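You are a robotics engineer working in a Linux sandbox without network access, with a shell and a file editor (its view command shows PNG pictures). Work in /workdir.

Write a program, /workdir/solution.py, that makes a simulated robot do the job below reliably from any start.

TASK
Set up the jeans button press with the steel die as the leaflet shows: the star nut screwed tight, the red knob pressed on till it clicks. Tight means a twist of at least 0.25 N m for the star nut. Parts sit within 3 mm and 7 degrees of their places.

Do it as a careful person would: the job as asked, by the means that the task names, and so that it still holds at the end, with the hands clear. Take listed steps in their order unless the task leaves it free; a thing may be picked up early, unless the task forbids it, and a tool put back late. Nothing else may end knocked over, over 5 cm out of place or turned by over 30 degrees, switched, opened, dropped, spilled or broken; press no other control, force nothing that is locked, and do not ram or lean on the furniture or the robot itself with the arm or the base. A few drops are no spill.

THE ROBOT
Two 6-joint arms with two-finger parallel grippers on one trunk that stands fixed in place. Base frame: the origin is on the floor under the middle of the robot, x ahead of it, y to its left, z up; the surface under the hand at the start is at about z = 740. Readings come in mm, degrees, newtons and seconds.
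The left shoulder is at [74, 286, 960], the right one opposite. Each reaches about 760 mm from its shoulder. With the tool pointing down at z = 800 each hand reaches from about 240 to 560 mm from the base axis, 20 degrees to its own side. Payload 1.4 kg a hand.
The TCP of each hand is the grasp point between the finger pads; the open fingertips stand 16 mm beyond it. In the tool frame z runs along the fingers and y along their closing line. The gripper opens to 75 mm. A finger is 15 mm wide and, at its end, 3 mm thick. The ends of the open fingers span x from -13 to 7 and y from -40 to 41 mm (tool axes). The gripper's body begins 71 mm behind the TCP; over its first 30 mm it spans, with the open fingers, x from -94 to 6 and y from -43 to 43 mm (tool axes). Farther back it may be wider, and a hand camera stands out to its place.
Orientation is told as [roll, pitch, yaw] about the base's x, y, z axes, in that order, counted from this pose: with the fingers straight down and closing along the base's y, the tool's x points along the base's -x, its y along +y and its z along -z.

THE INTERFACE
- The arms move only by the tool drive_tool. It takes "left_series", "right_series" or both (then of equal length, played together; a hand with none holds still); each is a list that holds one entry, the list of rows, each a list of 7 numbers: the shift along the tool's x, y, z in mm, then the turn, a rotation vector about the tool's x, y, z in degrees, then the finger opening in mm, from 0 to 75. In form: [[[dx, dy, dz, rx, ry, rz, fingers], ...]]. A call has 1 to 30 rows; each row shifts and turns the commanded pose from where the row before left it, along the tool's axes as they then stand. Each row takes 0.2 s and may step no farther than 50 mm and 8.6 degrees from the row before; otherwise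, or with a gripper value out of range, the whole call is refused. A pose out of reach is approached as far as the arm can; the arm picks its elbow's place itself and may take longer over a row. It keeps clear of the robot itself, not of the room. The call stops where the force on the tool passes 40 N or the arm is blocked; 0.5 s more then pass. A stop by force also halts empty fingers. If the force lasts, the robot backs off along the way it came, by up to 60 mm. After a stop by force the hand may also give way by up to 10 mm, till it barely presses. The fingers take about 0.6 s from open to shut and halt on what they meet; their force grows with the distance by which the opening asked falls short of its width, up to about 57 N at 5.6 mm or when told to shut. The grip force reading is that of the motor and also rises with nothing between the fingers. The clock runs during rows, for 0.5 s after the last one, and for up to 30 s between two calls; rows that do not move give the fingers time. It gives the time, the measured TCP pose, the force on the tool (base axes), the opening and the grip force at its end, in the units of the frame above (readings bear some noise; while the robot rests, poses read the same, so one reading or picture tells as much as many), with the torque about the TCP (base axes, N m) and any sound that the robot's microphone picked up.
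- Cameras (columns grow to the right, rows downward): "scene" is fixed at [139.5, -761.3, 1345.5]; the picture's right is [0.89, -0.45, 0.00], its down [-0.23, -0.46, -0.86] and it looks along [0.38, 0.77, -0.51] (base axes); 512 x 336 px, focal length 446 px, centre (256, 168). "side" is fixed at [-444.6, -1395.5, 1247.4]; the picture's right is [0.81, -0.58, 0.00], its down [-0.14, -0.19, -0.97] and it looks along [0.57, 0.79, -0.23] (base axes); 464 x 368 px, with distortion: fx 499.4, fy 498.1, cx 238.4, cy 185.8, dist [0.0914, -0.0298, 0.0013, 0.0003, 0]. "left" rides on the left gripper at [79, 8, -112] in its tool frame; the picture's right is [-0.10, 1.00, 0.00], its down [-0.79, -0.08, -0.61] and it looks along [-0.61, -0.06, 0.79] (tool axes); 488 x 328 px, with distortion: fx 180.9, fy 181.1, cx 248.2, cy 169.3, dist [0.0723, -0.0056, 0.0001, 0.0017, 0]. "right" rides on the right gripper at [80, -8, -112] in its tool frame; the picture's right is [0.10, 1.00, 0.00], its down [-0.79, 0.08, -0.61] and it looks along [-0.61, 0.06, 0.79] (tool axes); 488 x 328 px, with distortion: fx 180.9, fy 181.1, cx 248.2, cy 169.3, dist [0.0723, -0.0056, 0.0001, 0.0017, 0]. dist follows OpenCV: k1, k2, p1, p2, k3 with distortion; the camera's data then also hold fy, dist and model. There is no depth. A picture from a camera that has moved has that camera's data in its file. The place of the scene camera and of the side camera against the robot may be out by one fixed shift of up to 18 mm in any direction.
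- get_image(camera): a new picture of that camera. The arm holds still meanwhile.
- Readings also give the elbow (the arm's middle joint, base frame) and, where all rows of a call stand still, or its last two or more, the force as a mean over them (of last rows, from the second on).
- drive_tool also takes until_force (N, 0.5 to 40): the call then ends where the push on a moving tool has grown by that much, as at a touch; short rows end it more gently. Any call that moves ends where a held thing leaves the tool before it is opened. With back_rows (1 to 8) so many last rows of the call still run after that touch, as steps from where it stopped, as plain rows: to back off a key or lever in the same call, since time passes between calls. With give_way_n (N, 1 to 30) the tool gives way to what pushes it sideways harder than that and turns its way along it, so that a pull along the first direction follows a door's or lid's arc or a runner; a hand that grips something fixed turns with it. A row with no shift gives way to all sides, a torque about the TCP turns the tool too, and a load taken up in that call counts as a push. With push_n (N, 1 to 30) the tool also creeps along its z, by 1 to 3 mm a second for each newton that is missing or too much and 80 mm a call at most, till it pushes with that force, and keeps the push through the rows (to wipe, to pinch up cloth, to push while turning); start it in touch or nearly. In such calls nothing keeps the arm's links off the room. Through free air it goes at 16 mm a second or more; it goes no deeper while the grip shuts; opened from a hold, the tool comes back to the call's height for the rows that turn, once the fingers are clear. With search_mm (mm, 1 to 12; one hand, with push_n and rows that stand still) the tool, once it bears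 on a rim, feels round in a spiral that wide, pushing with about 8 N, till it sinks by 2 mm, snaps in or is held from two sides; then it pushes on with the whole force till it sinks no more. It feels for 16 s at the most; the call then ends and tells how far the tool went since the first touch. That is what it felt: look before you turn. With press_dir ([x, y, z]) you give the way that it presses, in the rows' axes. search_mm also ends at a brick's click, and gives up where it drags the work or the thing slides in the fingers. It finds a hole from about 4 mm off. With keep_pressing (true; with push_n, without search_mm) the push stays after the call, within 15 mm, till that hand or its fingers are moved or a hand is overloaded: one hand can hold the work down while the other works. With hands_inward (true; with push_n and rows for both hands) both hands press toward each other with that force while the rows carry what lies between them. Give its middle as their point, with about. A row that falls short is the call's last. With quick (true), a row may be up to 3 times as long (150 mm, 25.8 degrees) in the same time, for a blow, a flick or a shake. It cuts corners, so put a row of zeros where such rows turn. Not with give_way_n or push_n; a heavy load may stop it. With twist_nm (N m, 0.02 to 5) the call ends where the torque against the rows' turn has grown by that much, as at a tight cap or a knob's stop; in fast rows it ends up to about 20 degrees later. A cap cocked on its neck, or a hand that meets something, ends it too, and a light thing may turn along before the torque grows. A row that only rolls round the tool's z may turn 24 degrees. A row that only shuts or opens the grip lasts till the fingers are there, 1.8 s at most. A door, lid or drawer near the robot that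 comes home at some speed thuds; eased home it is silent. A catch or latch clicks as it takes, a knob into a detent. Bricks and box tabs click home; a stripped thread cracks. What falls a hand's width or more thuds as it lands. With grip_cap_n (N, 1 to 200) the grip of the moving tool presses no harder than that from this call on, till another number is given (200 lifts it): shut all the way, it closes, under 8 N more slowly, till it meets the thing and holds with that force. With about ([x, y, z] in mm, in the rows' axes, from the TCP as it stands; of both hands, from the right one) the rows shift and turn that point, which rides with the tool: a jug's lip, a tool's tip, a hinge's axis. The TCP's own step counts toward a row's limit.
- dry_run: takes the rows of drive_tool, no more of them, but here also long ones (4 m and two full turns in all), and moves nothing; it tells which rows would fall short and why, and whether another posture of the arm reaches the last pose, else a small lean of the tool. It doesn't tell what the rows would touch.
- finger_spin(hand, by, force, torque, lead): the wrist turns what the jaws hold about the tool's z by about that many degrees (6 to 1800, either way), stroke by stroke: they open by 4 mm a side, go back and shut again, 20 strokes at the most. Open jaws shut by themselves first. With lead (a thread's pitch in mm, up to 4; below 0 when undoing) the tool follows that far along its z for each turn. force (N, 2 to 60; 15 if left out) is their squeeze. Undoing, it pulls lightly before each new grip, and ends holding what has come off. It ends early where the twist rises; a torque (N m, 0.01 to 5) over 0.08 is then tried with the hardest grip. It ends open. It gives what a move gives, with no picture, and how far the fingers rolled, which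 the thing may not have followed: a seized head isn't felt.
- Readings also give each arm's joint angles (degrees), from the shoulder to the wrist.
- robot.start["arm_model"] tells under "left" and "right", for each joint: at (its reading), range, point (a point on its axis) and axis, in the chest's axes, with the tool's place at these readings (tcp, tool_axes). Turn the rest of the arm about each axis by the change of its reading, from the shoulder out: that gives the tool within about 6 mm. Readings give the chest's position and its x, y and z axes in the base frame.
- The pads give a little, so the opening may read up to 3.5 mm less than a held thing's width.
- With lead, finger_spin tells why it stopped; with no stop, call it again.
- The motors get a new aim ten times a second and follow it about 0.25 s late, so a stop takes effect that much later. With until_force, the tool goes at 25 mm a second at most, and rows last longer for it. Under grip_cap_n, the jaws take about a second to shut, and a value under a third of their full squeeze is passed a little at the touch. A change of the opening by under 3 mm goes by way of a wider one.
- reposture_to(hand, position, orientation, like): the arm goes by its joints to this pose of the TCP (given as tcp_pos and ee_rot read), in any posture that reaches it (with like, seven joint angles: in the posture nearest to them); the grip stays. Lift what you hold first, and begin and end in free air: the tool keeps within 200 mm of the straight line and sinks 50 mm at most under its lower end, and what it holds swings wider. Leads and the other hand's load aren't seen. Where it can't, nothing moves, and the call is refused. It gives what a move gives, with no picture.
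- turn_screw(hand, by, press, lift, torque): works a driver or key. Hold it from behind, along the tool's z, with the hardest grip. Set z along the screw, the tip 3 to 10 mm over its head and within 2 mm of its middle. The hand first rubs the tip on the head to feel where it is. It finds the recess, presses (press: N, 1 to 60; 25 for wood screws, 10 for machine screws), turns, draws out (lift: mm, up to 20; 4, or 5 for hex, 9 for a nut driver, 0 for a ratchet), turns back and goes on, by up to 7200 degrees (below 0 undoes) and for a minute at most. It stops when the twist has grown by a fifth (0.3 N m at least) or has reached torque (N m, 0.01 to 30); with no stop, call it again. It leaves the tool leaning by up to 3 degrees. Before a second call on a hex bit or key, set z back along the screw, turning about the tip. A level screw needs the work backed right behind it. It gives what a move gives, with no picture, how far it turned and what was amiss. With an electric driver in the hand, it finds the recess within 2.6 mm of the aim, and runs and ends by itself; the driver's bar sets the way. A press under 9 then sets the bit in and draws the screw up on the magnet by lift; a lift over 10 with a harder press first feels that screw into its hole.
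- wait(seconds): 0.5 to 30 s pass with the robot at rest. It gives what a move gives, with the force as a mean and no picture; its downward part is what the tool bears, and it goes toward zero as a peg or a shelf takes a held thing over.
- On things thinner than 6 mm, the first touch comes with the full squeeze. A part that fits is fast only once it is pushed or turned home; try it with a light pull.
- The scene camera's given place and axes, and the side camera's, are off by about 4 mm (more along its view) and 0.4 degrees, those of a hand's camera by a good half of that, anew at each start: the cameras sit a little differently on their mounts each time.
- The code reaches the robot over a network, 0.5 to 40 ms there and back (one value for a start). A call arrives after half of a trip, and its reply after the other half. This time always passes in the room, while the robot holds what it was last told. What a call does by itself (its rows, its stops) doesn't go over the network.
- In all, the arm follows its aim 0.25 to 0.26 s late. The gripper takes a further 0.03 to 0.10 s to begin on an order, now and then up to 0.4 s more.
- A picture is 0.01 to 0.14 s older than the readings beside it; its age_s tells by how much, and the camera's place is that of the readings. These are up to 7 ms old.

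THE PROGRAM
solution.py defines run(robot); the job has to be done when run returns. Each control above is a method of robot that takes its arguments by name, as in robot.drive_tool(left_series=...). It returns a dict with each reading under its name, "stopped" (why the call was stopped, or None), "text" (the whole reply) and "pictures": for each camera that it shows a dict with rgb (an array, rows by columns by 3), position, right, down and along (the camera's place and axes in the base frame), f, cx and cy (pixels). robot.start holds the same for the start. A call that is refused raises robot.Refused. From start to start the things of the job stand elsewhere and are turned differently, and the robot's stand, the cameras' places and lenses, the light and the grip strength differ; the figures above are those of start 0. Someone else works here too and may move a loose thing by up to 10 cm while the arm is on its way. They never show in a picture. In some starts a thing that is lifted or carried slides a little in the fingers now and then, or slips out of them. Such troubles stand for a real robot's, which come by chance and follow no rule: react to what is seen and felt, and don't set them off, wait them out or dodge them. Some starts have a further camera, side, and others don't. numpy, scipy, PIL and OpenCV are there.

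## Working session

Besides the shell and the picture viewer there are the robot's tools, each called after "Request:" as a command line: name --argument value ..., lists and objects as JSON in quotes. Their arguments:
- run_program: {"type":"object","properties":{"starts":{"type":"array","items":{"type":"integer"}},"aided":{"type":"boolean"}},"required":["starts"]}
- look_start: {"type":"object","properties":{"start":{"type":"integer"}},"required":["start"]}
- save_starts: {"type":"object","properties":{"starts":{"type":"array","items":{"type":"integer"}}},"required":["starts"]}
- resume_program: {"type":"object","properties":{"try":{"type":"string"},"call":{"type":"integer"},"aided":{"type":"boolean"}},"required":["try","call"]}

Start 0 reads:
time_s: 0.0
left_tcp_pos: [270.7, 33.4, 1004.0]
left_ee_rot: [-0.5, -0.1, -0.2]
left_force: [-0.3, 0.6, -0.1]
left_ft_torque: [0.01, -0.02, -0.01]
left_opening: 75.0
left_grip_force: 0.1
left_joint angles: [46.2, 21.7, 0.0, 73.1, 84.7, 89.7, 46.0]
left_elbow: [142.5, 216.9, 1206.2]
right_tcp_pos: [291.6, -161.6, 1002.9]
right_ee_rot: [0.4, 0.0, 0.1]
right_force: [1.5, 0.0, 0.2]
right_ft_torque: [-0.02, 0.01, -0.02]
right_opening: 75.0
right_grip_force: 0.1
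right_joint angles: [26.5, 7.9, 0.0, 90.9, 81.0, 89.6, 26.4]
right_elbow: [111.2, -275.5, 1220.6]
chest position: [0.0, -0.2, 960.0]
chest axes: [[1.0, -0.0002, 0.0], [0.0002, 1.0, 0.0], [0.0, 0.0, 1.0]]
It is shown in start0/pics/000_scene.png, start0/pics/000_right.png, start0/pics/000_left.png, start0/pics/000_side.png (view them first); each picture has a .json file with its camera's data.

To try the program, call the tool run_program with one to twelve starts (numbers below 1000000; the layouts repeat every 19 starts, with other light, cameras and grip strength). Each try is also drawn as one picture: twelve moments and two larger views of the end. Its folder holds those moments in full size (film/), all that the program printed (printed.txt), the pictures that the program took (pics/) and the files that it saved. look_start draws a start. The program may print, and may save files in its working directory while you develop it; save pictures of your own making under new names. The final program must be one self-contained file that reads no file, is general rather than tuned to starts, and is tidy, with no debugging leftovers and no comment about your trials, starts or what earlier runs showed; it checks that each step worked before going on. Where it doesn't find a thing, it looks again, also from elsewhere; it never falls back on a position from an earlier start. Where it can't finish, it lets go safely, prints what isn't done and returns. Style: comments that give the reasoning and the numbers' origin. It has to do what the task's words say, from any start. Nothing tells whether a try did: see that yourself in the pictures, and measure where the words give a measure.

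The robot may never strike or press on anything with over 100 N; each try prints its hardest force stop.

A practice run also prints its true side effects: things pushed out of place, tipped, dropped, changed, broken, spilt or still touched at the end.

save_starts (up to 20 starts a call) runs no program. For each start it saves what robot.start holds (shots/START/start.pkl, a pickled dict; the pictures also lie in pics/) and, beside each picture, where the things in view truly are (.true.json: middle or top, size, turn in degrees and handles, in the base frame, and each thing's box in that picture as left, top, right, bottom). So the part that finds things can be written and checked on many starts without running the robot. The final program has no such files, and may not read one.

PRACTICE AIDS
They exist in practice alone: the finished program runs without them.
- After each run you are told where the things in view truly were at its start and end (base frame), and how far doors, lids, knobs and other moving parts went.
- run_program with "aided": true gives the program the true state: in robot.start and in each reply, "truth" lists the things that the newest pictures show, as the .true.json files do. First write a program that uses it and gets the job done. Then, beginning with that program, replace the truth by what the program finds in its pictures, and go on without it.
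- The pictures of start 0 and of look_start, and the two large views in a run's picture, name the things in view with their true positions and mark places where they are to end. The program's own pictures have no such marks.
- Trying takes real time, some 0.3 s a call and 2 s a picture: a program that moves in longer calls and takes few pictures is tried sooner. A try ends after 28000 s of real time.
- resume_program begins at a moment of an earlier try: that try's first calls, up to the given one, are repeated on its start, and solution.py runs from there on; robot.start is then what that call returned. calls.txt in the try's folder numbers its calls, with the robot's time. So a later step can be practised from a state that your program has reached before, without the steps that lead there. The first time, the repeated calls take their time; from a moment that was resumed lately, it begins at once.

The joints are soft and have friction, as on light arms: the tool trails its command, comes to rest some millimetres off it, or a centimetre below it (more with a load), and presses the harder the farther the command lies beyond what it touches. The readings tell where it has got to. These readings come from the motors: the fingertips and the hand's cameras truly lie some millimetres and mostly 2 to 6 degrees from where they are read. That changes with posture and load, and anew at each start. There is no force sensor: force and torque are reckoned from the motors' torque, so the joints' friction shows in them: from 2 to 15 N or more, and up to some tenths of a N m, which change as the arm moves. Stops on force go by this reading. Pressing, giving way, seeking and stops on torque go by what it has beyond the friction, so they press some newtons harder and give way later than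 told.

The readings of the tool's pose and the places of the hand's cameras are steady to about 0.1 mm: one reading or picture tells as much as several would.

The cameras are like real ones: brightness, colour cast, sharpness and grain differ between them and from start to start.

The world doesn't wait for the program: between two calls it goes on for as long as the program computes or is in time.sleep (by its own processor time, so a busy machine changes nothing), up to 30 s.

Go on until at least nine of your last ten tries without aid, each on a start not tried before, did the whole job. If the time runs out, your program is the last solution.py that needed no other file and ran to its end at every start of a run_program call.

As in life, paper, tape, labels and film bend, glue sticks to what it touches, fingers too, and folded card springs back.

```bash
cd /workdir; ls -laR . | head -60; cat start0/pics/*.json | head -200; nproc; python3 -V
```

```text
.:
total 16
drwxr-xr-x  4 agent agent 4096 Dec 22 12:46 .
drwxr-xr-x 22 root  root  4096 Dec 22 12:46 ..
drwxr-xr-x  2 agent agent 4096 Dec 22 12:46 pics
drwxr-xr-x  3 agent agent 4096 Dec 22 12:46 start0

./pics:
total 8
drwxr-xr-x 2 agent agent 4096 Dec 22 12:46 .
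drwxr-xr-x 4 agent agent 4096 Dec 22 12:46 ..

./start0:
total 12
drwxr-xr-x 3 agent agent 4096 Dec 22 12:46 .
drwxr-xr-x 4 agent agent 4096 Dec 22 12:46 ..
drwxr-xr-x 2 agent agent 4096 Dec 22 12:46 pics

./start0/pics:
total 908
drwxr-xr-x 2 agent agent   4096 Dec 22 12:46 .
drwxr-xr-x 3 agent agent   4096 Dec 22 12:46 ..
-rw-r--r-- 1 agent agent    270 Jan  1  1970 000_left.json
-rw-r--r-- 1 agent agent 219695 Jan  1  1970 000_left.png
-rw-r--r-- 1 agent agent    275 Jan  1  1970 000_right.json
-rw-r--r-- 1 agent agent 201147 Jan  1  1970 000_right.png
-rw-r--r-- 1 agent agent    197 Jan  1  1970 000_scene.json
-rw-r--r-- 1 agent agent 249796 Jan  1  1970 000_scene.png
-rw-r--r-- 1 agent agent    276 Jan  1  1970 000_side.json
-rw-r--r-- 1 agent agent 227304 Jan  1  1970 000_side.png
{"position": [189.7, 42.2, 1116.5], "right": [0.1, 0.995, -0.0089], "down": [0.7859, -0.0735, 0.614], "along": [0.6102, -0.0683, -0.7893], "f": 180.9, "cx": 248.2, "cy": 169.3, "fy": 181.1, "dist": [0.0723, -0.0056, 0.0001, 0.0017, 0], "model": "radial", "age_s": 0.112}{"position": [211.8, -170.1, 1115.6], "right": [-0.0988, 0.9951, 0.0078], "down": [0.7869, 0.0734, 0.6127], "along": [0.6092, 0.0667, -0.7902], "f": 180.9, "cx": 248.2, "cy": 169.3, "fy": 181.1, "dist": [0.0723, -0.0056, 0.0001, 0.0017, 0], "model": "radial", "age_s": 0.102}{"position": [139.5, -761.3, 1345.5], "right": [0.8941, -0.4478, 0.0], "down": [-0.2298, -0.4588, -0.8583], "along": [0.3844, 0.7675, -0.5131], "f": 446.3, "cx": 256.0, "cy": 168.0, "age_s": 0.109}{"position": [-444.6, -1395.5, 1247.4], "right": [0.8112, -0.5848, 0.0], "down": [-0.1352, -0.1875, -0.9729], "along": [0.569, 0.7892, -0.2311], "f": 499.4, "cx": 238.4, "cy": 185.8, "fy": 498.1, "dist": [0.0914, -0.0298, 0.0013, 0.0003, 0], "model": "radial",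 "age_s": 0.112}2
Python 3.13.15
```

View /workdir/start0/pics/000_scene.png

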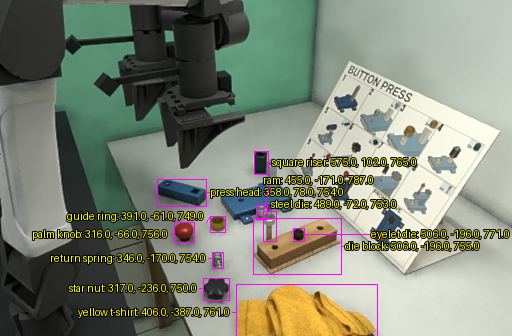

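View /workdir/start0/pics/000_right.png

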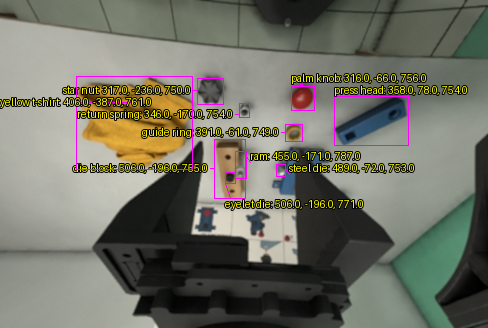

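View /workdir/start0/pics/000_left.png

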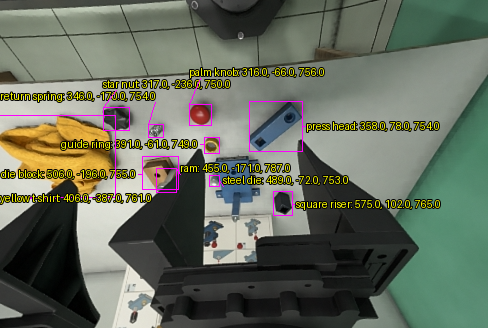

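View /workdir/start0/pics/000_side.png

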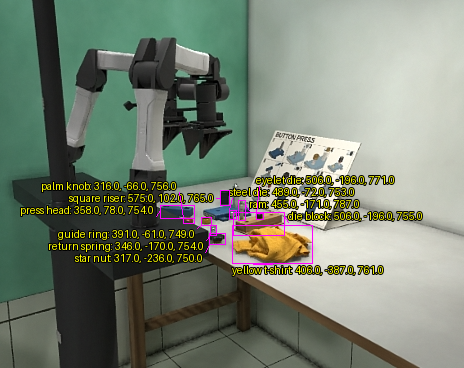

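Request:
save_starts --starts '[0,1,2,3,4,5,6,7,8,9,10,11,12,13,14,15,16,17,18,19]'

```text
shots/0: start.pkl, pics/000_scene.true.json, pics/000_right.true.json, pics/000_left.true.json, pics/000_side.true.json
shots/1: start.pkl, pics/000_scene.true.json, pics/000_right.true.json, pics/000_left.true.json, pics/000_side.true.json
shots/2: start.pkl, pics/000_scene.true.json, pics/000_right.true.json, pics/000_left.true.json, pics/000_side.true.json
shots/3: start.pkl, pics/000_scene.true.json, pics/000_right.true.json, pics/000_left.true.json, pics/000_side.true.json
shots/4: start.pkl, pics/000_scene.true.json, pics/000_right.true.json, pics/000_left.true.json, pics/000_side.true.json
shots/5: start.pkl, pics/000_scene.true.json, pics/000_right.true.json, pics/000_left.true.json, pics/000_side.true.json
shots/6: start.pkl, pics/000_scene.true.json, pics/000_right.true.json, pics/000_left.true.json, pics/000_side.true.json
shots/7: start.pkl, pics/000_scene.true.json, pics/000_right.true.json, pics/000_left.true.json, pics/000_side.true.json
shots/8: start.pkl, pics/000_scene.true.json, pics/000_right.true.json, pics/000_left.true.json, pics/000_side.true.json
shots/9: start.pkl, pics/000_scene.true.json, pics/000_right.true.json, pics/000_left.true.json, pics/000_side.true.json
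shots/10: start.pkl, pics/000_scene.true.json, pics/000_right.true.json, pics/000_left.true.json, pics/000_side.true.json
shots/11: start.pkl, pics/000_scene.true.json, pics/000_right.true.json, pics/000_left.true.json, pics/000_side.true.json
shots/12: start.pkl, pics/000_scene.true.json, pics/000_right.true.json, pics/000_left.true.json, pics/000_side.true.json
shots/13: start.pkl, pics/000_scene.true.json, pics/000_right.true.json, pics/000_left.true.json, pics/000_side.true.json
shots/14: start.pkl, pics/000_scene.true.json, pics/000_right.true.json, pics/000_left.true.json, pics/000_side.true.json
shots/15: start.pkl, pics/000_scene.true.json, pics/000_right.true.json, pics/000_left.true.json, pics/000_side.true.json
shots/16: start.pkl, pics/000_scene.true.json, pics/000_right.true.json, pics/000_left.true.json, pics/000_side.true.json
shots/17: start.pkl, pics/000_scene.true.json, pics/000_right.true.json, pics/000_left.true.json, pics/000_side.true.json
shots/18: start.pkl, pics/000_scene.true.json, pics/000_right.true.json, pics/000_left.true.json, pics/000_side.true.json
shots/19: start.pkl, pics/000_scene.true.json, pics/000_right.true.json, pics/000_left.true.json, pics/000_side.true.json
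```

```bash
cd /workdir; ls -R shots/0; cat shots/0/pics/000_scene.true.json; echo; python3 -c "
import pickle
d=pickle.load(open('shots/0/start.pkl','rb'))
for k,v in d.items():
    if k=='pictures':
        for c,p in v.items(): print(c,{a:(b if a!='rgb' else b.shape) for a,b in p.items()})
    else: print(k,':',v)
"; pip list 2>/dev/null; free -g
```

```text
shots/0:
pics
start.pkl

shots/0/pics:
000_left.json
000_left.png
000_left.true.json
000_right.json
000_right.png
000_right.true.json
000_scene.json
000_scene.png
000_scene.true.json
000_side.json
000_side.png
000_side.true.json
{"time_s": 0.0, "things": [{"name": "steel die", "centre": [489.0, -72.0, 753.0], "size": [22.0, 22.0, 26.0], "yaw": -69.0, "tilt": 0, "foot_top_z": [740.0, 766.0], "box": [256, 205, 267, 219]}, {"name": "guide ring", "centre": [391.0, -61.0, 749.0], "size": [32.0, 32.0, 18.0], "yaw": -36.0, "tilt": 0, "foot_top_z": [740.0, 758.0], "box": [210, 216, 225, 232]}, {"name": "square riser", "centre": [575.0, 102.0, 765.0], "size": [32.0, 32.0, 50.0], "yaw": -31.0, "tilt": 0, "foot_top_z": [740.0, 790.0], "box": [254, 151, 268, 174]}, {"name": "press head", "centre": [358.0, 78.0, 754.0], "size": [36.0, 112.0, 28.0], "yaw": -141.0, "tilt": 0, "foot_top_z": [740.0, 768.0], "box": [157, 179, 206, 206]}, {"name": "return spring", "centre": [346.0, -170.0, 754.0], "size": [18.0, 18.0, 28.0], "yaw": -78.0, "tilt": 0, "foot_top_z": [740.0, 768.0], "box": [212, 252, 223, 268]}, {"name": "ram", "centre": [455.0, -171.0, 787.0], "size": [24.0, 24.0, 86.0], "yaw": -143.0, "tilt": 0, "foot_top_z": [744.0, 830.0], "box": [263, 211, 276, 241]}, {"name": "star nut", "centre": [317.0, -236.0, 750.0], "size": [45.0, 39.0, 21.0], "yaw": -116.0, "tilt": 0, "foot_top_z": [740.0, 761.0], "box": [203, 278, 229, 300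]}, {"name": "palm knob", "centre": [316.0, -66.0, 756.0], "size": [39.0, 39.0, 33.0], "yaw": -134.0, "tilt": 0, "foot_top_z": [740.0, 773.0], "box": [174, 222, 194, 242]}, {"name": "eyelet die", "centre": [506.0, -196.0, 771.0], "size": [22.0, 22.0, 26.0], "yaw": -84.0, "tilt": 0, "foot_top_z": [758.0, 784.0], "box": [293, 228, 304, 241]}, {"name": "die block", "centre": [506.0, -196.0, 755.0], "size": [64.0, 170.0, 30.0], "yaw": -84.0, "tilt": 0, "foot_top_z": [740.0, 770.0], "box": [253, 218, 341, 274]}, {"name": "yellow t-shirt", "centre": [406.0, -387.0, 761.0], "corners": [[512.0, -418.0, 753.0], [344.0, -275.0, 748.0], [307.0, -350.0, 748.0], [412.0, -484.0, 777.0]], "top_z": 800.0, "own_corners": [[339.0, -349.0, 742.0], [456.0, -472.0, 742.0], [464.0, -439.0, 780.0], [356.0, -282.0, 741.0]], "lies_open": 0.24, "neck": [503.0, -406.0, 744.0], "box": [236, 284, 377, 336]}]}
stopped : None
text : time_s: 0.0
left_tcp_pos: [270.7, 33.4, 1004.0]
left_ee_rot: [-0.5, -0.1, -0.2]
left_force: [-0.3, 0.6, -0.1]
left_ft_torque: [0.01, -0.02, -0.01]
left_opening: 75.0
left_grip_force: 0.1
left_joint angles: [46.2, 21.7, 0.0, 73.1, 84.7, 89.7, 46.0]
left_elbow: [142.5, 216.9, 1206.2]
right_tcp_pos: [291.6, -161.6, 1002.9]
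right_ee_rot: [0.4, 0.0, 0.1]
right_force: [1.5, 0.0, 0.2]
right_ft_torque: [-0.02, 0.01, -0.02]
right_opening: 75.0
right_grip_force: 0.1
right_joint angles: [26.5, 7.9, 0.0, 90.9, 81.0, 89.6, 26.4]
right_elbow: [111.2, -275.5, 1220.6]
chest position: [0.0, -0.2, 960.0]
chest axes: [[1.0, -0.0002, 0.0], [0.0002, 1.0, 0.0], [0.0, 0.0, 1.0]]
time_s : 0.0
left_tcp_pos : [270.7, 33.4, 1004.0]
left_ee_rot : [-0.5, -0.1, -0.2]
left_force : [-0.3, 0.6, -0.1]
left_ft_torque : [0.01, -0.02, -0.01]
left_opening : 75.0
left_grip_force : 0.1
left_joint angles : [46.2, 21.7, 0.0, 73.1, 84.7, 89.7, 46.0]
left_elbow : [142.5, 216.9, 1206.2]
right_tcp_pos : [291.6, -161.6, 1002.9]
right_ee_rot : [0.4, 0.0, 0.1]
right_force : [1.5, 0.0, 0.2]
right_ft_torque : [-0.02, 0.01, -0.02]
right_opening : 75.0
right_grip_force : 0.1
right_joint angles : [26.5, 7.9, 0.0, 90.9, 81.0, 89.6, 26.4]
right_elbow : [111.2, -275.5, 1220.6]
chest position : [0.0, -0.2, 960.0]
chest axes : [[1.0, -0.0002, 0.0], [0.0002, 1.0, 0.0], [0.0, 0.0, 1.0]]
scene {'position': array([ 139.5, -761.3, 1345.5]), 'right': array([ 0.8941, -0.4478,  0.    ]), 'down': array([-0.2298, -0.4588, -0.8583]), 'along': array([ 0.3844,  0.7675, -0.5131]), 'f': 446.3, 'cx': 256.0, 'cy': 168.0, 'age_s': 0.109, 'rgb': (336, 512, 3)}
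right {'position': array([ 211.8, -170.1, 1115.6]), 'right': array([-0.0988,  0.9951,  0.0078]), 'down': array([0.7869, 0.0734, 0.6127]), 'along': array([ 0.6092,  0.0667, -0.7902]), 'f': 180.9, 'cx': 248.2, 'cy': 169.3, 'fy': 181.1, 'dist': array([ 0.0723, -0.0056,  0.0001,  0.0017,  0.    ]), 'model': 'radial', 'age_s': 0.102, 'rgb': (328, 488, 3)}
left {'position': array([ 189.7,   42.2, 1116.5]), 'right': array([ 0.1   ,  0.995 , -0.0089]), 'down': array([ 0.7859, -0.0735,  0.614 ]), 'along': array([ 0.6102, -0.0683, -0.7893]), 'f': 180.9, 'cx': 248.2, 'cy': 169.3, 'fy': 181.1, 'dist': array([ 0.0723, -0.0056,  0.0001,  0.0017,  0.    ]), 'model': 'radial', 'age_s': 0.112, 'rgb': (328, 488, 3)}
side {'position': array([ -444.6, -1395.5,  1247.4]), 'right': array([ 0.8112, -0.5848,  0.    ]), 'down': array([-0.1352, -0.1875, -0.9729]), 'along': array([ 0.569 ,  0.7892, -0.2311]), 'f': 499.4, 'cx': 238.4, 'cy': 185.8, 'fy': 498.1, 'dist': array([ 0.0914, -0.0298,  0.0013,  0.0003,  0.    ]), 'model': 'radial', 'age_s': 0.112, 'rgb': (368, 464, 3)}
arm_model : {'left': {'at': [46.17, 21.74, 0.0, 73.08, 84.74, 89.68, 46.01], 'range': [[-148.0, 173.0], [-88.0, 118.0], [0.0, 0.0], [2.0, 175.0], [-88.0, 88.0], [2.0, 178.0], [-118.0, 118.0]], 'point': [[60.0, 300.0, -40.9], [73.8, 285.6, 0.0], [73.8, 285.6, 0.0], [141.6, 215.0, 245.2], [314.1, 35.3, 284.4], [341.9, 6.4, 210.7], [314.6, 34.6, 175.1]], 'axis': [[0.0, 0.0, -1.0], [0.7214, 0.6926, 0.0], [0.0, 0.0, 0.0], [0.7214, 0.6926, 0.0], [0.7214, 0.6926, 0.0], [0.6925, -0.7213, 0.0076], [-0.0012, 0.0093, 1.0]], 'slides': [False, False, False, False, False, False, False], 'tcp': [270.7, 33.5, 44.1], 'tool_axes': [[-1.0, 0.0028, -0.0012], [0.0028, 1.0, -0.0093], [0.0012, -0.0093, -1.0]]}, 'right': {'at': [26.5, 7.95, 0.0, 90.87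, 81.0, 89.62, 26.42], 'range': [[-148.0, 173.0], [-88.0, 118.0], [0.0, 0.0], [2.0, 175.0], [-88.0, 88.0], [2.0, 178.0], [-118.0, 118.0]], 'point': [[60.0, -300.0, -40.9], [77.9, -291.1, 0.0], [77.9, -291.1, 0.0], [110.5, -274.8, 261.5], [335.4, -162.6, 283.2], [371.0, -144.9, 209.3], [335.7, -162.3, 173.9]], 'axis': [[0.0, 0.0, 1.0], [-0.4462, 0.8949, 0.0], [0.0, 0.0, 0.0], [-0.4462, 0.8949, 0.0], [-0.4462, 0.8949, 0.0], [-0.8949, -0.4462, -0.0031], [-0.0002, 0.0073, -1.0]], 'slides': [False, False, False, False, False, False, False], 'tcp': [291.6, -161.4, 42.9], 'tool_axes': [[-1.0, -0.0014, 0.0001], [-0.0014, 1.0, 0.0073], [-0.0002, 0.0073, -1.0]]}}
               total        used        free      shared  buff/cache   available
Mem:               3           0           3           0           0           3
Swap:              0           0           0
```

```bash
cd /workdir; python3 -c "
import numpy, scipy, cv2, PIL; print(numpy.__version__, scipy.__version__, cv2.__version__, PIL.__version__)
import importlib
for m in ['matplotlib','sklearn','torch','numba','mujoco','skimage']:
    try: importlib.import_module(m); print(m,'ok')
    except Exception as e: print(m,'no')
"; which gcc g++ cc
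mkdir -p v; cat > mont.py <<'E'
import pickle,cv2,numpy as np,sys
def load(s): return pickle.load(open(f'shots/{s}/start.pkl','rb'))
def grid(ims,n):
    h=max(i.shape[0] for i in ims); w=max(i.shape[1] for i in ims)
    rows=(len(ims)+n-1)//n
    G=np.zeros((rows*h,n*w,3),np.uint8)
    for k,i in enumerate(ims):
        G[(k//n)*h:(k//n)*h+i.shape[0],(k%n)*w:(k%n)*w+i.shape[1]]=i
    return G
if __name__=='__main__':
    for part,rng in enumerate([range(0,9),range(9,18)]):
        ims=[]
        for s in rng:
            im=load(s)['pictures']['scene']['rgb'][:,:,::-1].copy()
            cv2.putText(im,str(s),(5,20),0,0.7,(0,255,255),2); ims.append(im)
        cv2.imwrite(f'v/scenes{part}.png',grid(ims,3))
    im=load(0)['pictures']['scene']['rgb'][:,:,::-1]
    cv2.imwrite('v/s0.png',cv2.resize(im[50:320,140:512],None,fx=4,fy=4,interpolation=cv2.INTER_CUBIC))
    for s in range(20):
        d=load(s); print(s,{c:(p['rgb'].shape[:2],p['f']) for c,p in d['pictures'].items()},d['pictures']['scene']['position'],d['left_tcp_pos'],d['right_tcp_pos'],d['chest position'])
E
python3 mont.py
```

```text
2.3.5 1.16.1 4.12.0 12.3.0
matplotlib no
sklearn no
torch no
numba no
mujoco ok
skimage no
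0 {'scene': ((336, 512), 446.3), 'right': ((328, 488), 180.9), 'left': ((328, 488), 180.9), 'side': ((368, 464), 499.4)} [ 139.5 -761.3 1345.5] [270.7, 33.4, 1004.0] [291.6, -161.6, 1002.9] [0.0, -0.2, 960.0]
1 {'scene': ((336, 512), 461.6), 'right': ((328, 488), 180.9), 'left': ((328, 488), 180.9), 'side': ((368, 464), 395.5)} [ 727.4 -814.3 1668.8] [286.8, 412.1, 1003.0] [398.7, -301.9, 883.0] [-0.1, 0.1, 960.0]
2 {'scene': ((336, 512), 430.5), 'right': ((328, 488), 180.9), 'left': ((328, 488), 180.9), 'side': ((368, 464), 499.4)} [ 656.3 -556.8 1590.3] [255.6, 95.6, 1003.0] [264.2, -457.2, 1001.2] [0.1, -0.0, 959.9]
3 {'scene': ((336, 512), 440.0), 'right': ((328, 488), 180.9), 'left': ((328, 488), 180.9), 'side': ((368, 464), 430.4)} [ 801.8  305.7 1633.1] [265.0, 69.0, 1003.0] [318.9, -233.1, 1003.1] [0.0, 0.0, 960.0]
4 {'scene': ((336, 512), 461.6), 'right': ((328, 488), 180.9), 'left': ((328, 488), 180.9), 'side': ((368, 464), 499.4)} [ 486.3 -469.  1585. ] [265.1, 294.3, 1003.0] [398.8, -302.3, 883.4] [-0.0, 0.1, 960.2]
5 {'scene': ((336, 512), 416.6), 'right': ((328, 488), 180.9), 'left': ((328, 488), 180.9), 'side': ((368, 464), 499.4)} [ 475.4 -701.9 1324.2] [308.7, 128.0, 1003.6] [254.9, -97.3, 1026.9] [0.0, 0.1, 960.0]
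6 {'scene': ((336, 512), 461.6), 'right': ((328, 488), 180.9), 'left': ((328, 488), 180.9), 'side': ((368, 464), 499.4)} [ -67.9 -369.4 1616.4] [276.6, 282.5, 1002.8] [398.4, -302.5, 883.6] [-0.0, -0.0, 960.2]
7 {'scene': ((336, 512), 461.6), 'right': ((328, 488), 180.9), 'left': ((328, 488), 180.9), 'side': ((368, 464), 491.6)} [  71.7 -811.8 1698.9] [294.6, 156.1, 1003.3] [263.8, -72.1, 1002.5] [-0.1, 0.3, 959.9]
8 {'scene': ((336, 512), 429.3), 'right': ((328, 488), 180.9), 'left': ((328, 488), 180.9), 'side': ((368, 464), 456.2)} [ 561.6 -670.4 1344.9] [258.7, 82.7, 1004.4] [323.9, -225.3, 1003.2] [0.1, 0.0, 960.1]
9 {'scene': ((336, 512), 461.6), 'right': ((328, 488), 180.9), 'left': ((328, 488), 180.9), 'side': ((368, 464), 458.2)} [   27.2 -1104.9  1875.7] [297.7, 152.8, 1003.1] [308.1, -131.2, 1002.7] [0.1, 0.0, 959.9]
10 {'scene': ((336, 512), 443.0), 'right': ((328, 488), 180.9), 'left': ((328, 488), 180.9), 'side': ((368, 464), 499.4)} [ 466.3 -520.  1485.4] [296.0, 262.1, 1003.2] [270.3, -31.2, 1003.3] [-0.0, 0.0, 960.0]
11 {'scene': ((336, 512), 461.6), 'right': ((328, 488), 180.9), 'left': ((328, 488), 180.9), 'side': ((368, 464), 499.4)} [ 318.2 -603.3 1553.2] [300.4, 148.0, 1002.8] [265.2, -64.4, 1003.4] [0.0, 0.1, 960.1]
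12 {'scene': ((336, 512), 461.6), 'right': ((328, 488), 180.9), 'left': ((328, 488), 180.9), 'side': ((368, 464), 499.4)} [ 680.1 -831.5 1363.7] [264.8, 65.9, 1003.6] [252.0, -477.6, 1003.0] [-0.1, 0.1, 960.0]
13 {'scene': ((336, 512), 461.6), 'right': ((328, 488), 180.9), 'left': ((328, 488), 180.9), 'side': ((368, 464), 499.4)} [ 266.6 -740.9 1362. ] [307.9, 130.2, 1003.6] [295.2, -158.5, 1003.2] [0.0, 0.0, 959.8]
14 {'scene': ((336, 512), 461.6), 'right': ((328, 488), 180.9), 'left': ((328, 488), 180.9), 'side': ((368, 464), 499.4)} [ 153.  -664.  1345.6] [328.5, 220.1, 1003.5] [265.1, -61.3, 1003.5] [0.0, 0.1, 960.1]
15 {'scene': ((336, 512), 461.6), 'right': ((328, 488), 180.9), 'left': ((328, 488), 180.9), 'side': ((368, 464), 499.4)} [ 554.4 -669.  1790. ] [300.7, 144.1, 1003.2] [259.1, -88.5, 1003.1] [0.1, 0.2, 959.9]
16 {'scene': ((336, 512), 461.6), 'right': ((328, 488), 180.9), 'left': ((328, 488), 180.9), 'side': ((368, 464), 499.4)} [  144.  -1004.3  1614.8] [304.7, 134.6, 1003.5] [303.4, -133.5, 1003.1] [-0.1, -0.1, 959.8]
17 {'scene': ((336, 512), 413.0), 'right': ((328, 488), 180.9), 'left': ((328, 488), 180.9), 'side': ((368, 464), 499.4)} [ 224.9 -638.1 1351.9] [284.4, 172.4, 1002.6] [269.4, -41.4, 1003.0] [-0.1, -0.0, 960.0]
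18 {'scene': ((336, 512), 438.6), 'right': ((328, 488), 180.9), 'left': ((328, 488), 180.9), 'side': ((368, 464), 499.4)} [ 386.5 -688.3 1320.1] [288.6, 161.1, 1004.6] [308.5, -125.1, 1002.9] [-0.1, -0.1, 960.0]
19 {'scene': ((336, 512), 461.6), 'right': ((328, 488), 180.9), 'left': ((328, 488), 180.9), 'side': ((368, 464), 499.4)} [  36.4 -719.3 1346.7] [267.7, 60.9, 1003.5] [295.5, -157.8, 1003.2] [-0.2, -0.0, 960.1]which: no gcc in (/usr/local/sbin:/usr/local/bin:/usr/sbin:/usr/bin:/sbin:/bin)
which: no g++ in (/usr/local/sbin:/usr/local/bin:/usr/sbin:/usr/bin:/sbin:/bin)
which: no cc in (/usr/local/sbin:/usr/local/bin:/usr/sbin:/usr/bin:/sbin:/bin)
```

View /workdir/v/s0.png

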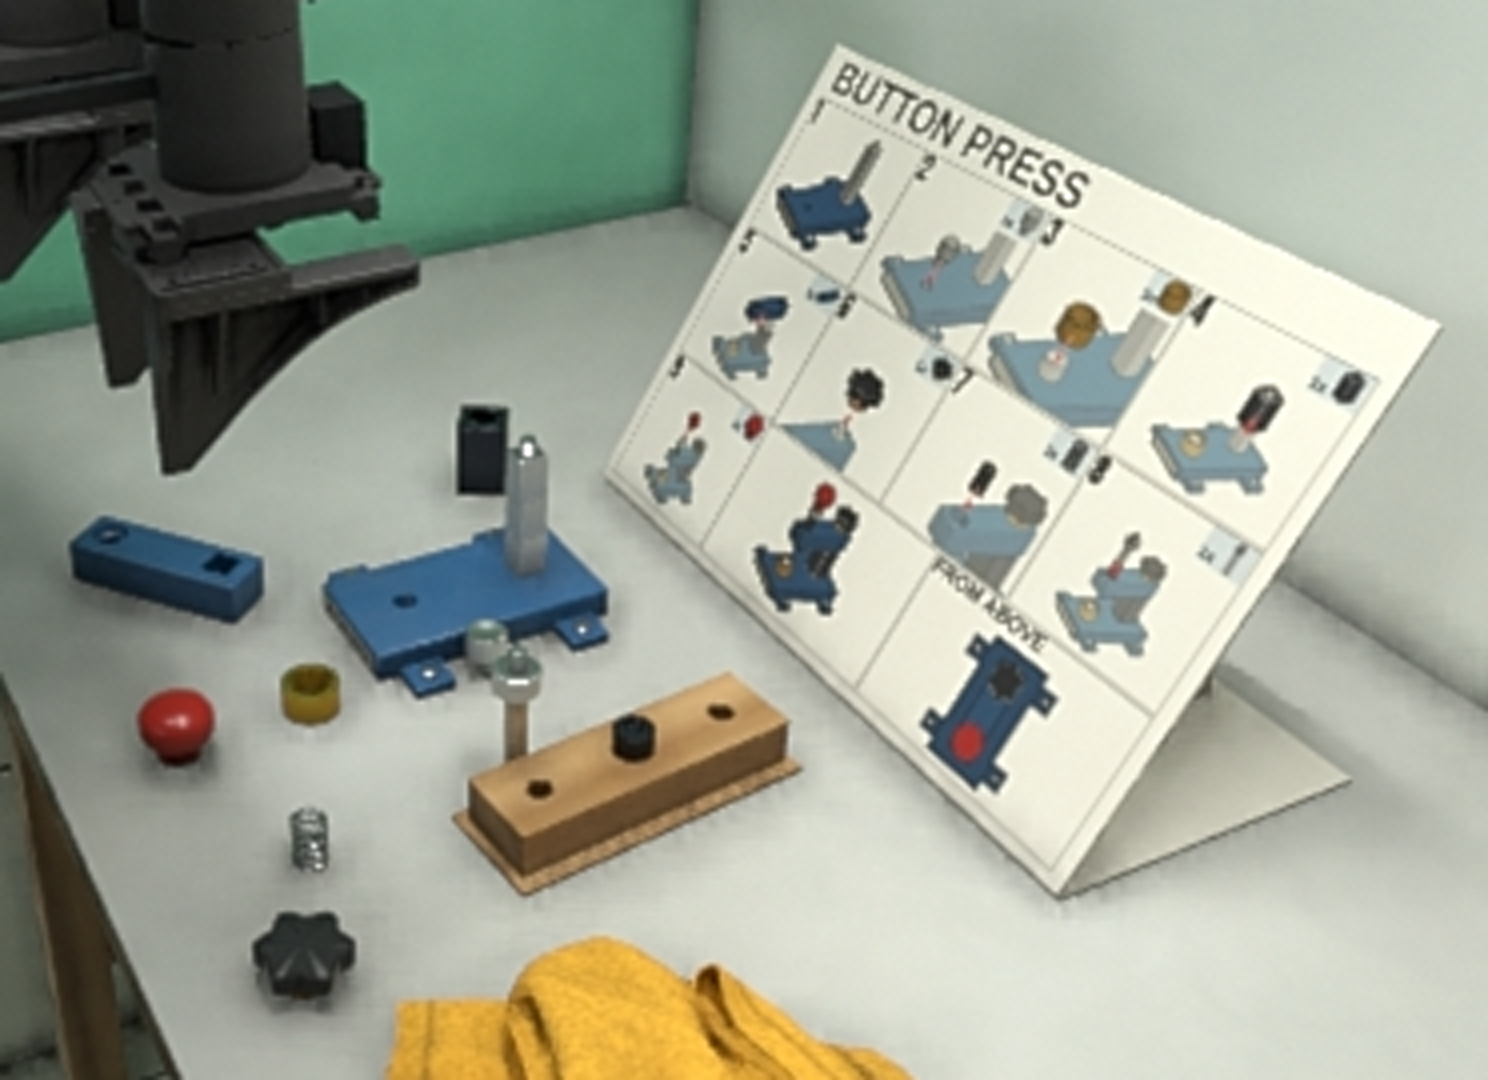

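View /workdir/v/scenes0.png

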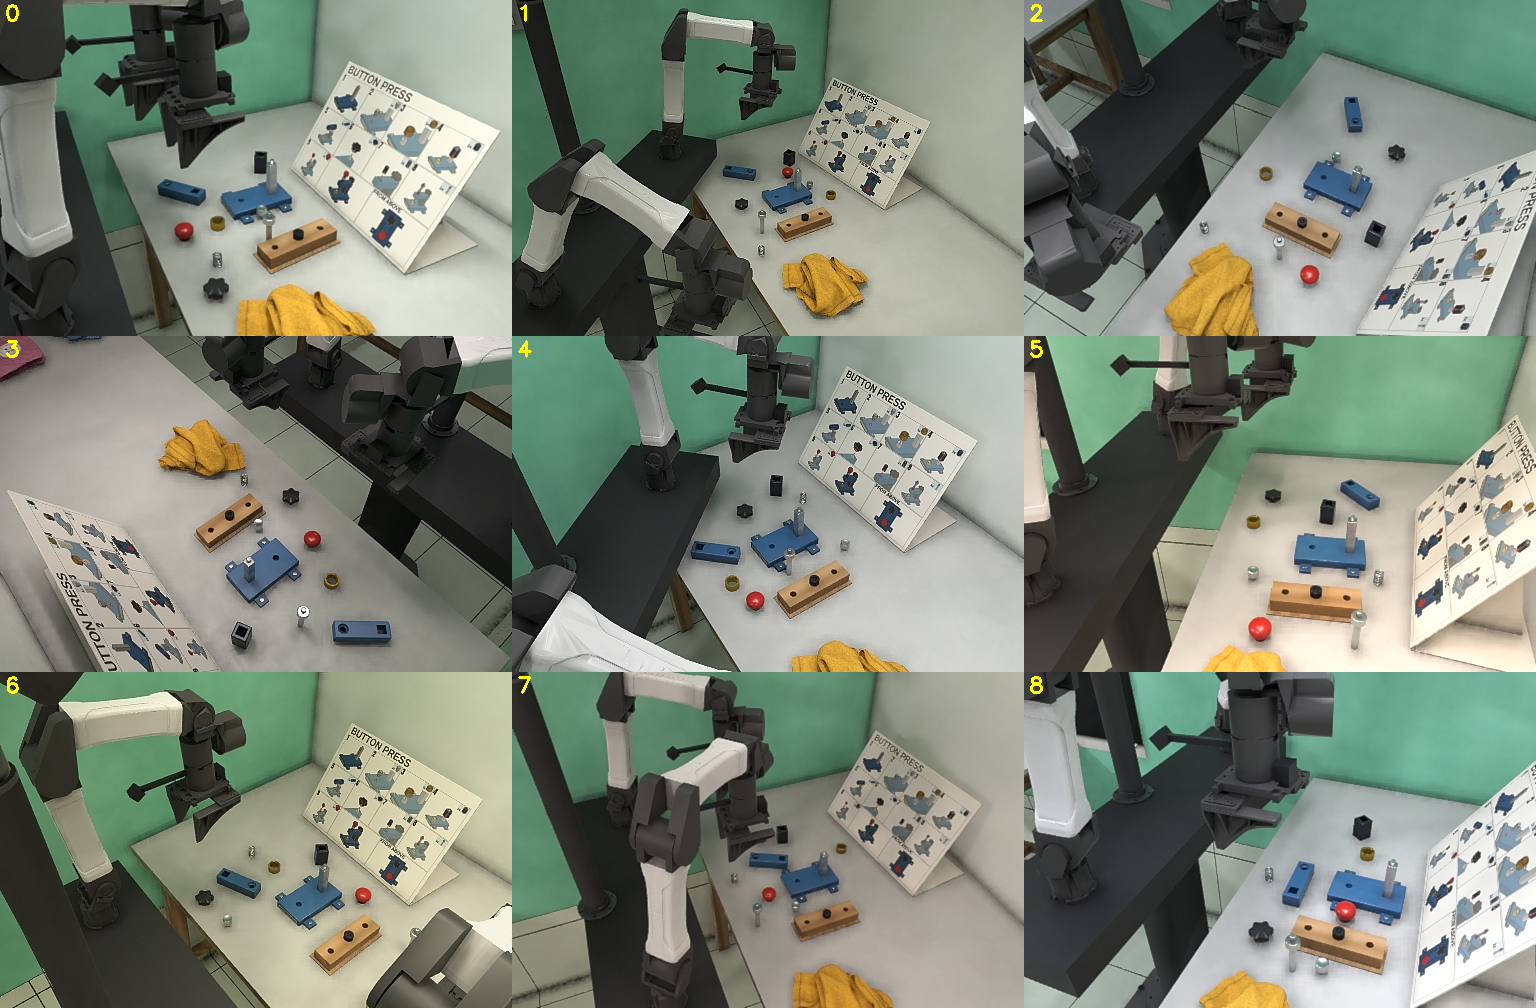

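```bash
cd /workdir; cat > tr.py <<'E'
import json,glob
def truth(s):
    T={}
    for f in glob.glob(f'shots/{s}/pics/*.true.json'):
        for t in json.load(open(f))['things']: T[t['name']]=t
    return T
if __name__=='__main__':
    for s in range(20):
        T=truth(s)
        print(s,' | '.join(f"{n.split()[-1] if n!='eyelet die' else 'eye'} {int(T[n]['centre'][0])},{int(T[n]['centre'][1])}"+(f" y{int(T[n]['yaw'])}" if n in('press head','die block') else '') for n in ['steel die','guide ring','square riser','press head','star nut','return spring','ram','palm knob','die block'] if n in T), T['steel die']['foot_top_z'])
    import collections
    S=collections.defaultdict(set)
    for s in range(20):
        for n,t in truth(s).items(): S[n].add((tuple(t.get('size',[])),t.get('tilt')))
    for n in S: print(n,S[n])
E
python3 tr.py
```

```text
0 die 489,-72 | ring 391,-61 | riser 575,102 | head 358,78 y-141 | nut 317,-236 | spring 346,-170 | ram 455,-171 | knob 316,-66 | block 506,-196 y-84 [740.0, 766.0]
1 die 499,414 | ring 575,388 | riser 395,539 | head 251,413 y93 | nut 316,253 | spring 439,75 | ram 414,159 | knob 411,459 | block 527,223 y-45 [740.0, 766.0]
2 die 466,104 | ring 334,-19 | riser 628,-60 | head 444,265 y30 | nut 592,191 | spring 290,-216 | ram 468,-196 | knob 544,-207 | block 480,-115 y-90 [740.0, 766.0]
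3 die 438,-113 | ring 407,96 | riser 633,68 | head 443,213 y49 | nut 323,-125 | spring 378,-239 | ram 523,122 | knob 370,-2 | block 480,-165 y-90 [740.0, 766.0]
4 die 511,288 | ring 278,128 | riser 311,455 | head 217,202 y92 | nut 249,353 | spring 388,433 | ram 395,187 | knob 340,87 | block 456,152 y-45 [740.0, 766.0]
5 die 356,-110 | ring 324,65 | riser 493,106 | head 570,212 y40 | nut 354,178 | spring 598,-88 | ram 549,-246 | knob 392,-244 | block 480,-165 y-90 [740.0, 766.0]
6 die 303,197 | ring 506,270 | riser 624,216 | head 396,278 y22 | nut 301,290 | spring 494,350 | ram 575,-114 | knob 609,54 | block 480,-15 y-90 [740.0, 766.0]
7 die 424,-100 | ring 647,62 | riser 499,169 | head 422,88 y-117 | nut 438,195 | spring 308,59 | ram 314,-109 | knob 374,-35 | block 480,-165 y-90 [740.0, 766.0]
8 die 469,-226 | ring 477,110 | riser 448,186 | head 367,-43 y-178 | nut 345,-191 | spring 299,-38 | ram 422,-239 | knob 476,-92 | block 480,-165 y-90 [740.0, 766.0]
9 die 496,-121 | ring 353,-84 | riser 484,188 | head 387,181 y-146 | nut 378,-2 | spring 461,80 | ram 592,62 | knob 286,-104 | block 480,-165 y-90 [740.0, 766.0]
10 die 473,76 | ring 327,309 | riser 424,213 | head 564,216 y112 | nut 503,335 | spring 636,290 | ram 333,-113 | knob 496,6 | block 480,-65 y-90 [760.0, 786.0]
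11 die 452,-31 | ring 519,-249 | riser 504,113 | head 415,178 y-79 | nut 333,71 | spring 432,69 | ram 594,70 | knob 310,-53 | block 430,-165 y-90 [760.0, 786.0]
12 die 579,-50 | ring 308,30 | riser 470,211 | head 440,103 y-5 | nut 283,-134 | spring 548,-178 | ram 315,-245 | knob 529,-271 | block 430,-165 y-90 [736.0, 766.0]
13 die 514,-95 | ring 571,-184 | riser 552,166 | head 406,127 y-160 | nut 377,22 | spring 319,-177 | ram 433,-237 | knob 544,88 | block 447,-134 y-96 [740.0, 766.0]
14 die 339,-128 | ring 557,-21 | riser 397,210 | head 411,127 y-111 | nut 270,27 | spring 511,149 | ram 353,-188 | knob 245,-119 | block 436,-103 y-92 [740.0, 766.0]
15 die 555,172 | ring 453,284 | riser 610,51 | head 339,-7 y111 | nut 560,239 | spring 551,-178 | ram 416,-198 | knob 402,160 | block 480,-115 y-90 [740.0, 766.0]
16 die 593,-47 | ring 308,-3 | riser 489,84 | head 363,100 y-52 | nut 441,203 | spring 280,-54 | ram 492,-248 | knob 280,-131 | block 430,-165 y-90 [740.0, 766.0]
17 die 477,98 | ring 334,132 | riser 544,297 | head 496,190 y-169 | nut 308,-63 | spring 359,23 | ram 584,-17 | knob 311,-181 | block 480,-115 y-90 [740.0, 766.0]
18 die 595,-148 | ring 582,54 | riser 500,184 | head 363,140 y-18 | nut 574,153 | spring 462,118 | ram 530,-239 | knob 319,-173 | block 480,-165 y-90 [740.0, 766.0]
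19 die 489,-72 | ring 391,-61 | riser 575,102 | head 358,78 y-141 | nut 317,-236 | spring 346,-170 | ram 455,-171 | knob 316,-66 | block 506,-196 y-84 [740.0, 766.0]
steel die {((22.0, 22.0, 26.0), 90), ((22.0, 22.0, 26.0), 180), ((22.0, 22.0, 26.0), 0)}
guide ring {((32.0, 32.0, 18.0), 0)}
square riser {((32.0, 32.0, 50.0), 0)}
press head {((36.0, 112.0, 28.0), 0)}
return spring {((18.0, 18.0, 28.0), 0)}
ram {((24.0, 24.0, 86.0), 0)}
star nut {((45.0, 39.0, 21.0), 0)}
palm knob {((39.0, 39.0, 33.0), 0)}
eyelet die {((22.0, 22.0, 26.0), 0)}
die block {((64.0, 170.0, 30.0), 0)}
yellow t-shirt {((), None)}
leaflet {((420.0, 193.0, 265.0), 0)}
```

View /workdir/v/scenes1.png

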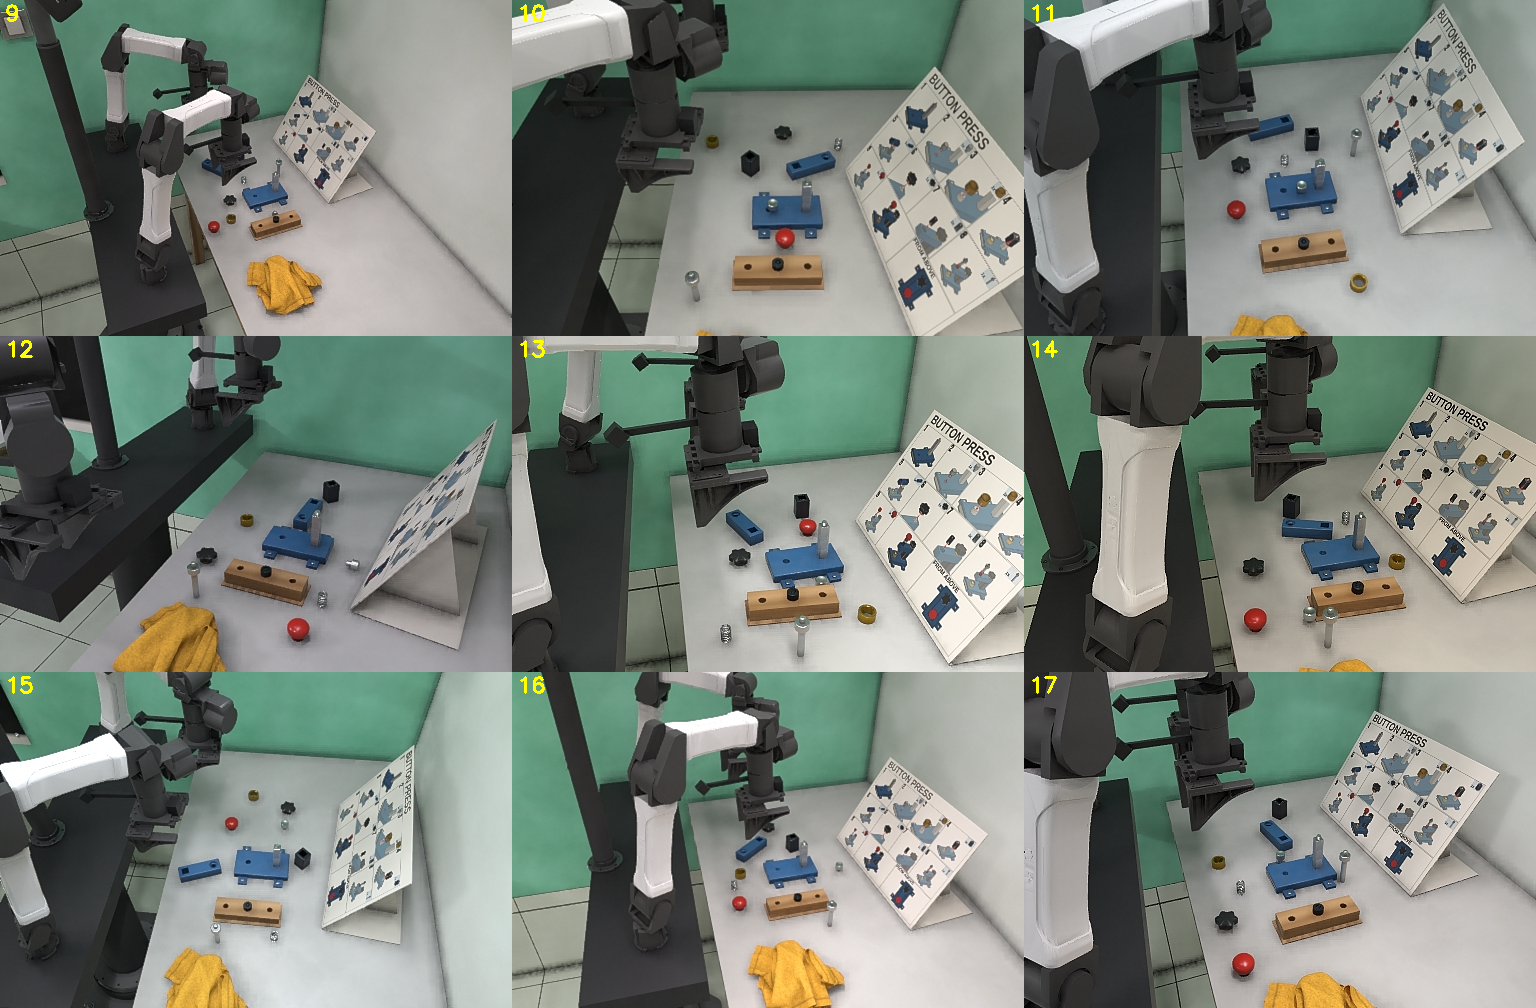

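```bash
cd /workdir; cat > t1.py <<'E'
from mont import *
from tr import truth
import json
ims=[]
for s in range(19):
    T=truth(s); t=T['steel die']; print(s,t['centre'],t['tilt'],t['yaw'],t['foot_top_z'],{k:v for k,v in t.items() if k not in('centre','tilt','yaw','foot_top_z','size','name','box')},'ram',T['ram']['foot_top_z'], 'leaf',T.get('leaflet',{}).get('centre'),T.get('leaflet',{}).get('yaw'))
    p=load(s)['pictures']['scene']
    d=np.array(t['centre'])-p['position']; z=d@p['along']; u=p['cx']+p['f']*(d@p['right'])/z; v=p['cy']+p['f']*(d@p['down'])/z
    im=cv2.getRectSubPix(p['rgb'][:,:,::-1].copy(),(36,36),(u,v)); im=cv2.resize(im,None,fx=6,fy=6,interpolation=cv2.INTER_CUBIC)
    cv2.putText(im,f"{s} t{t['tilt']}",(5,20),0,0.6,(0,255,255),2); ims.append(im)
cv2.imwrite('v/a.png',grid(ims,7))
E
python3 t1.py
```

```text
0 [489.0, -72.0, 753.0] 0 -69.0 [740.0, 766.0] {} ram [744.0, 830.0] leaf None None
1 [499.0, 414.0, 753.0] 0 -114.0 [740.0, 766.0] {} ram [740.0, 826.0] leaf [633.0, 572.0, 873.0] -36.0
2 [466.0, 104.0, 753.0] 0 142.0 [740.0, 766.0] {} ram [740.0, 826.0] leaf None None
3 [438.0, -113.0, 753.0] 0 85.0 [740.0, 766.0] {} ram [740.0, 826.0] leaf None None
4 [511.0, 288.0, 753.0] 0 134.0 [740.0, 766.0] {} ram [740.0, 826.0] leaf [565.0, 518.0, 873.0] -44.0
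5 [356.0, -110.0, 753.0] 0 107.0 [740.0, 766.0] {} ram [740.0, 826.0] leaf None None
6 [303.0, 197.0, 753.0] 0 -54.0 [740.0, 766.0] {} ram [740.0, 826.0] leaf None None
7 [424.0, -100.0, 753.0] 0 119.0 [740.0, 766.0] {} ram [740.0, 826.0] leaf None None
8 [469.0, -226.0, 753.0] 0 140.0 [740.0, 766.0] {} ram [740.0, 826.0] leaf None None
9 [496.0, -121.0, 753.0] 180 -107.0 [740.0, 766.0] {} ram [740.0, 826.0] leaf None None
10 [473.0, 76.0, 773.0] 0 -13.0 [760.0, 786.0] {} ram [740.0, 826.0] leaf None None
11 [452.0, -31.0, 773.0] 0 -49.0 [760.0, 786.0] {} ram [740.0, 826.0] leaf None None
12 [579.0, -50.0, 751.0] 90 87.0 [736.0, 766.0] {} ram [740.0, 826.0] leaf None None
13 [514.0, -95.0, 753.0] 0 -59.0 [740.0, 766.0] {} ram [740.0, 826.0] leaf None None
14 [339.0, -128.0, 753.0] 0 -116.0 [740.0, 766.0] {} ram [740.0, 826.0] leaf [704.0, 62.0, 873.0] -86.0
15 [555.0, 172.0, 753.0] 0 -159.0 [740.0, 766.0] {} ram [740.0, 826.0] leaf None None
16 [593.0, -47.0, 753.0] 0 31.0 [740.0, 766.0] {} ram [740.0, 826.0] leaf None None
17 [477.0, 98.0, 753.0] 0 -59.0 [740.0, 766.0] {} ram [740.0, 826.0] leaf None None
18 [595.0, -148.0, 753.0] 0 101.0 [740.0, 766.0] {} ram [740.0, 826.0] leaf None None
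```

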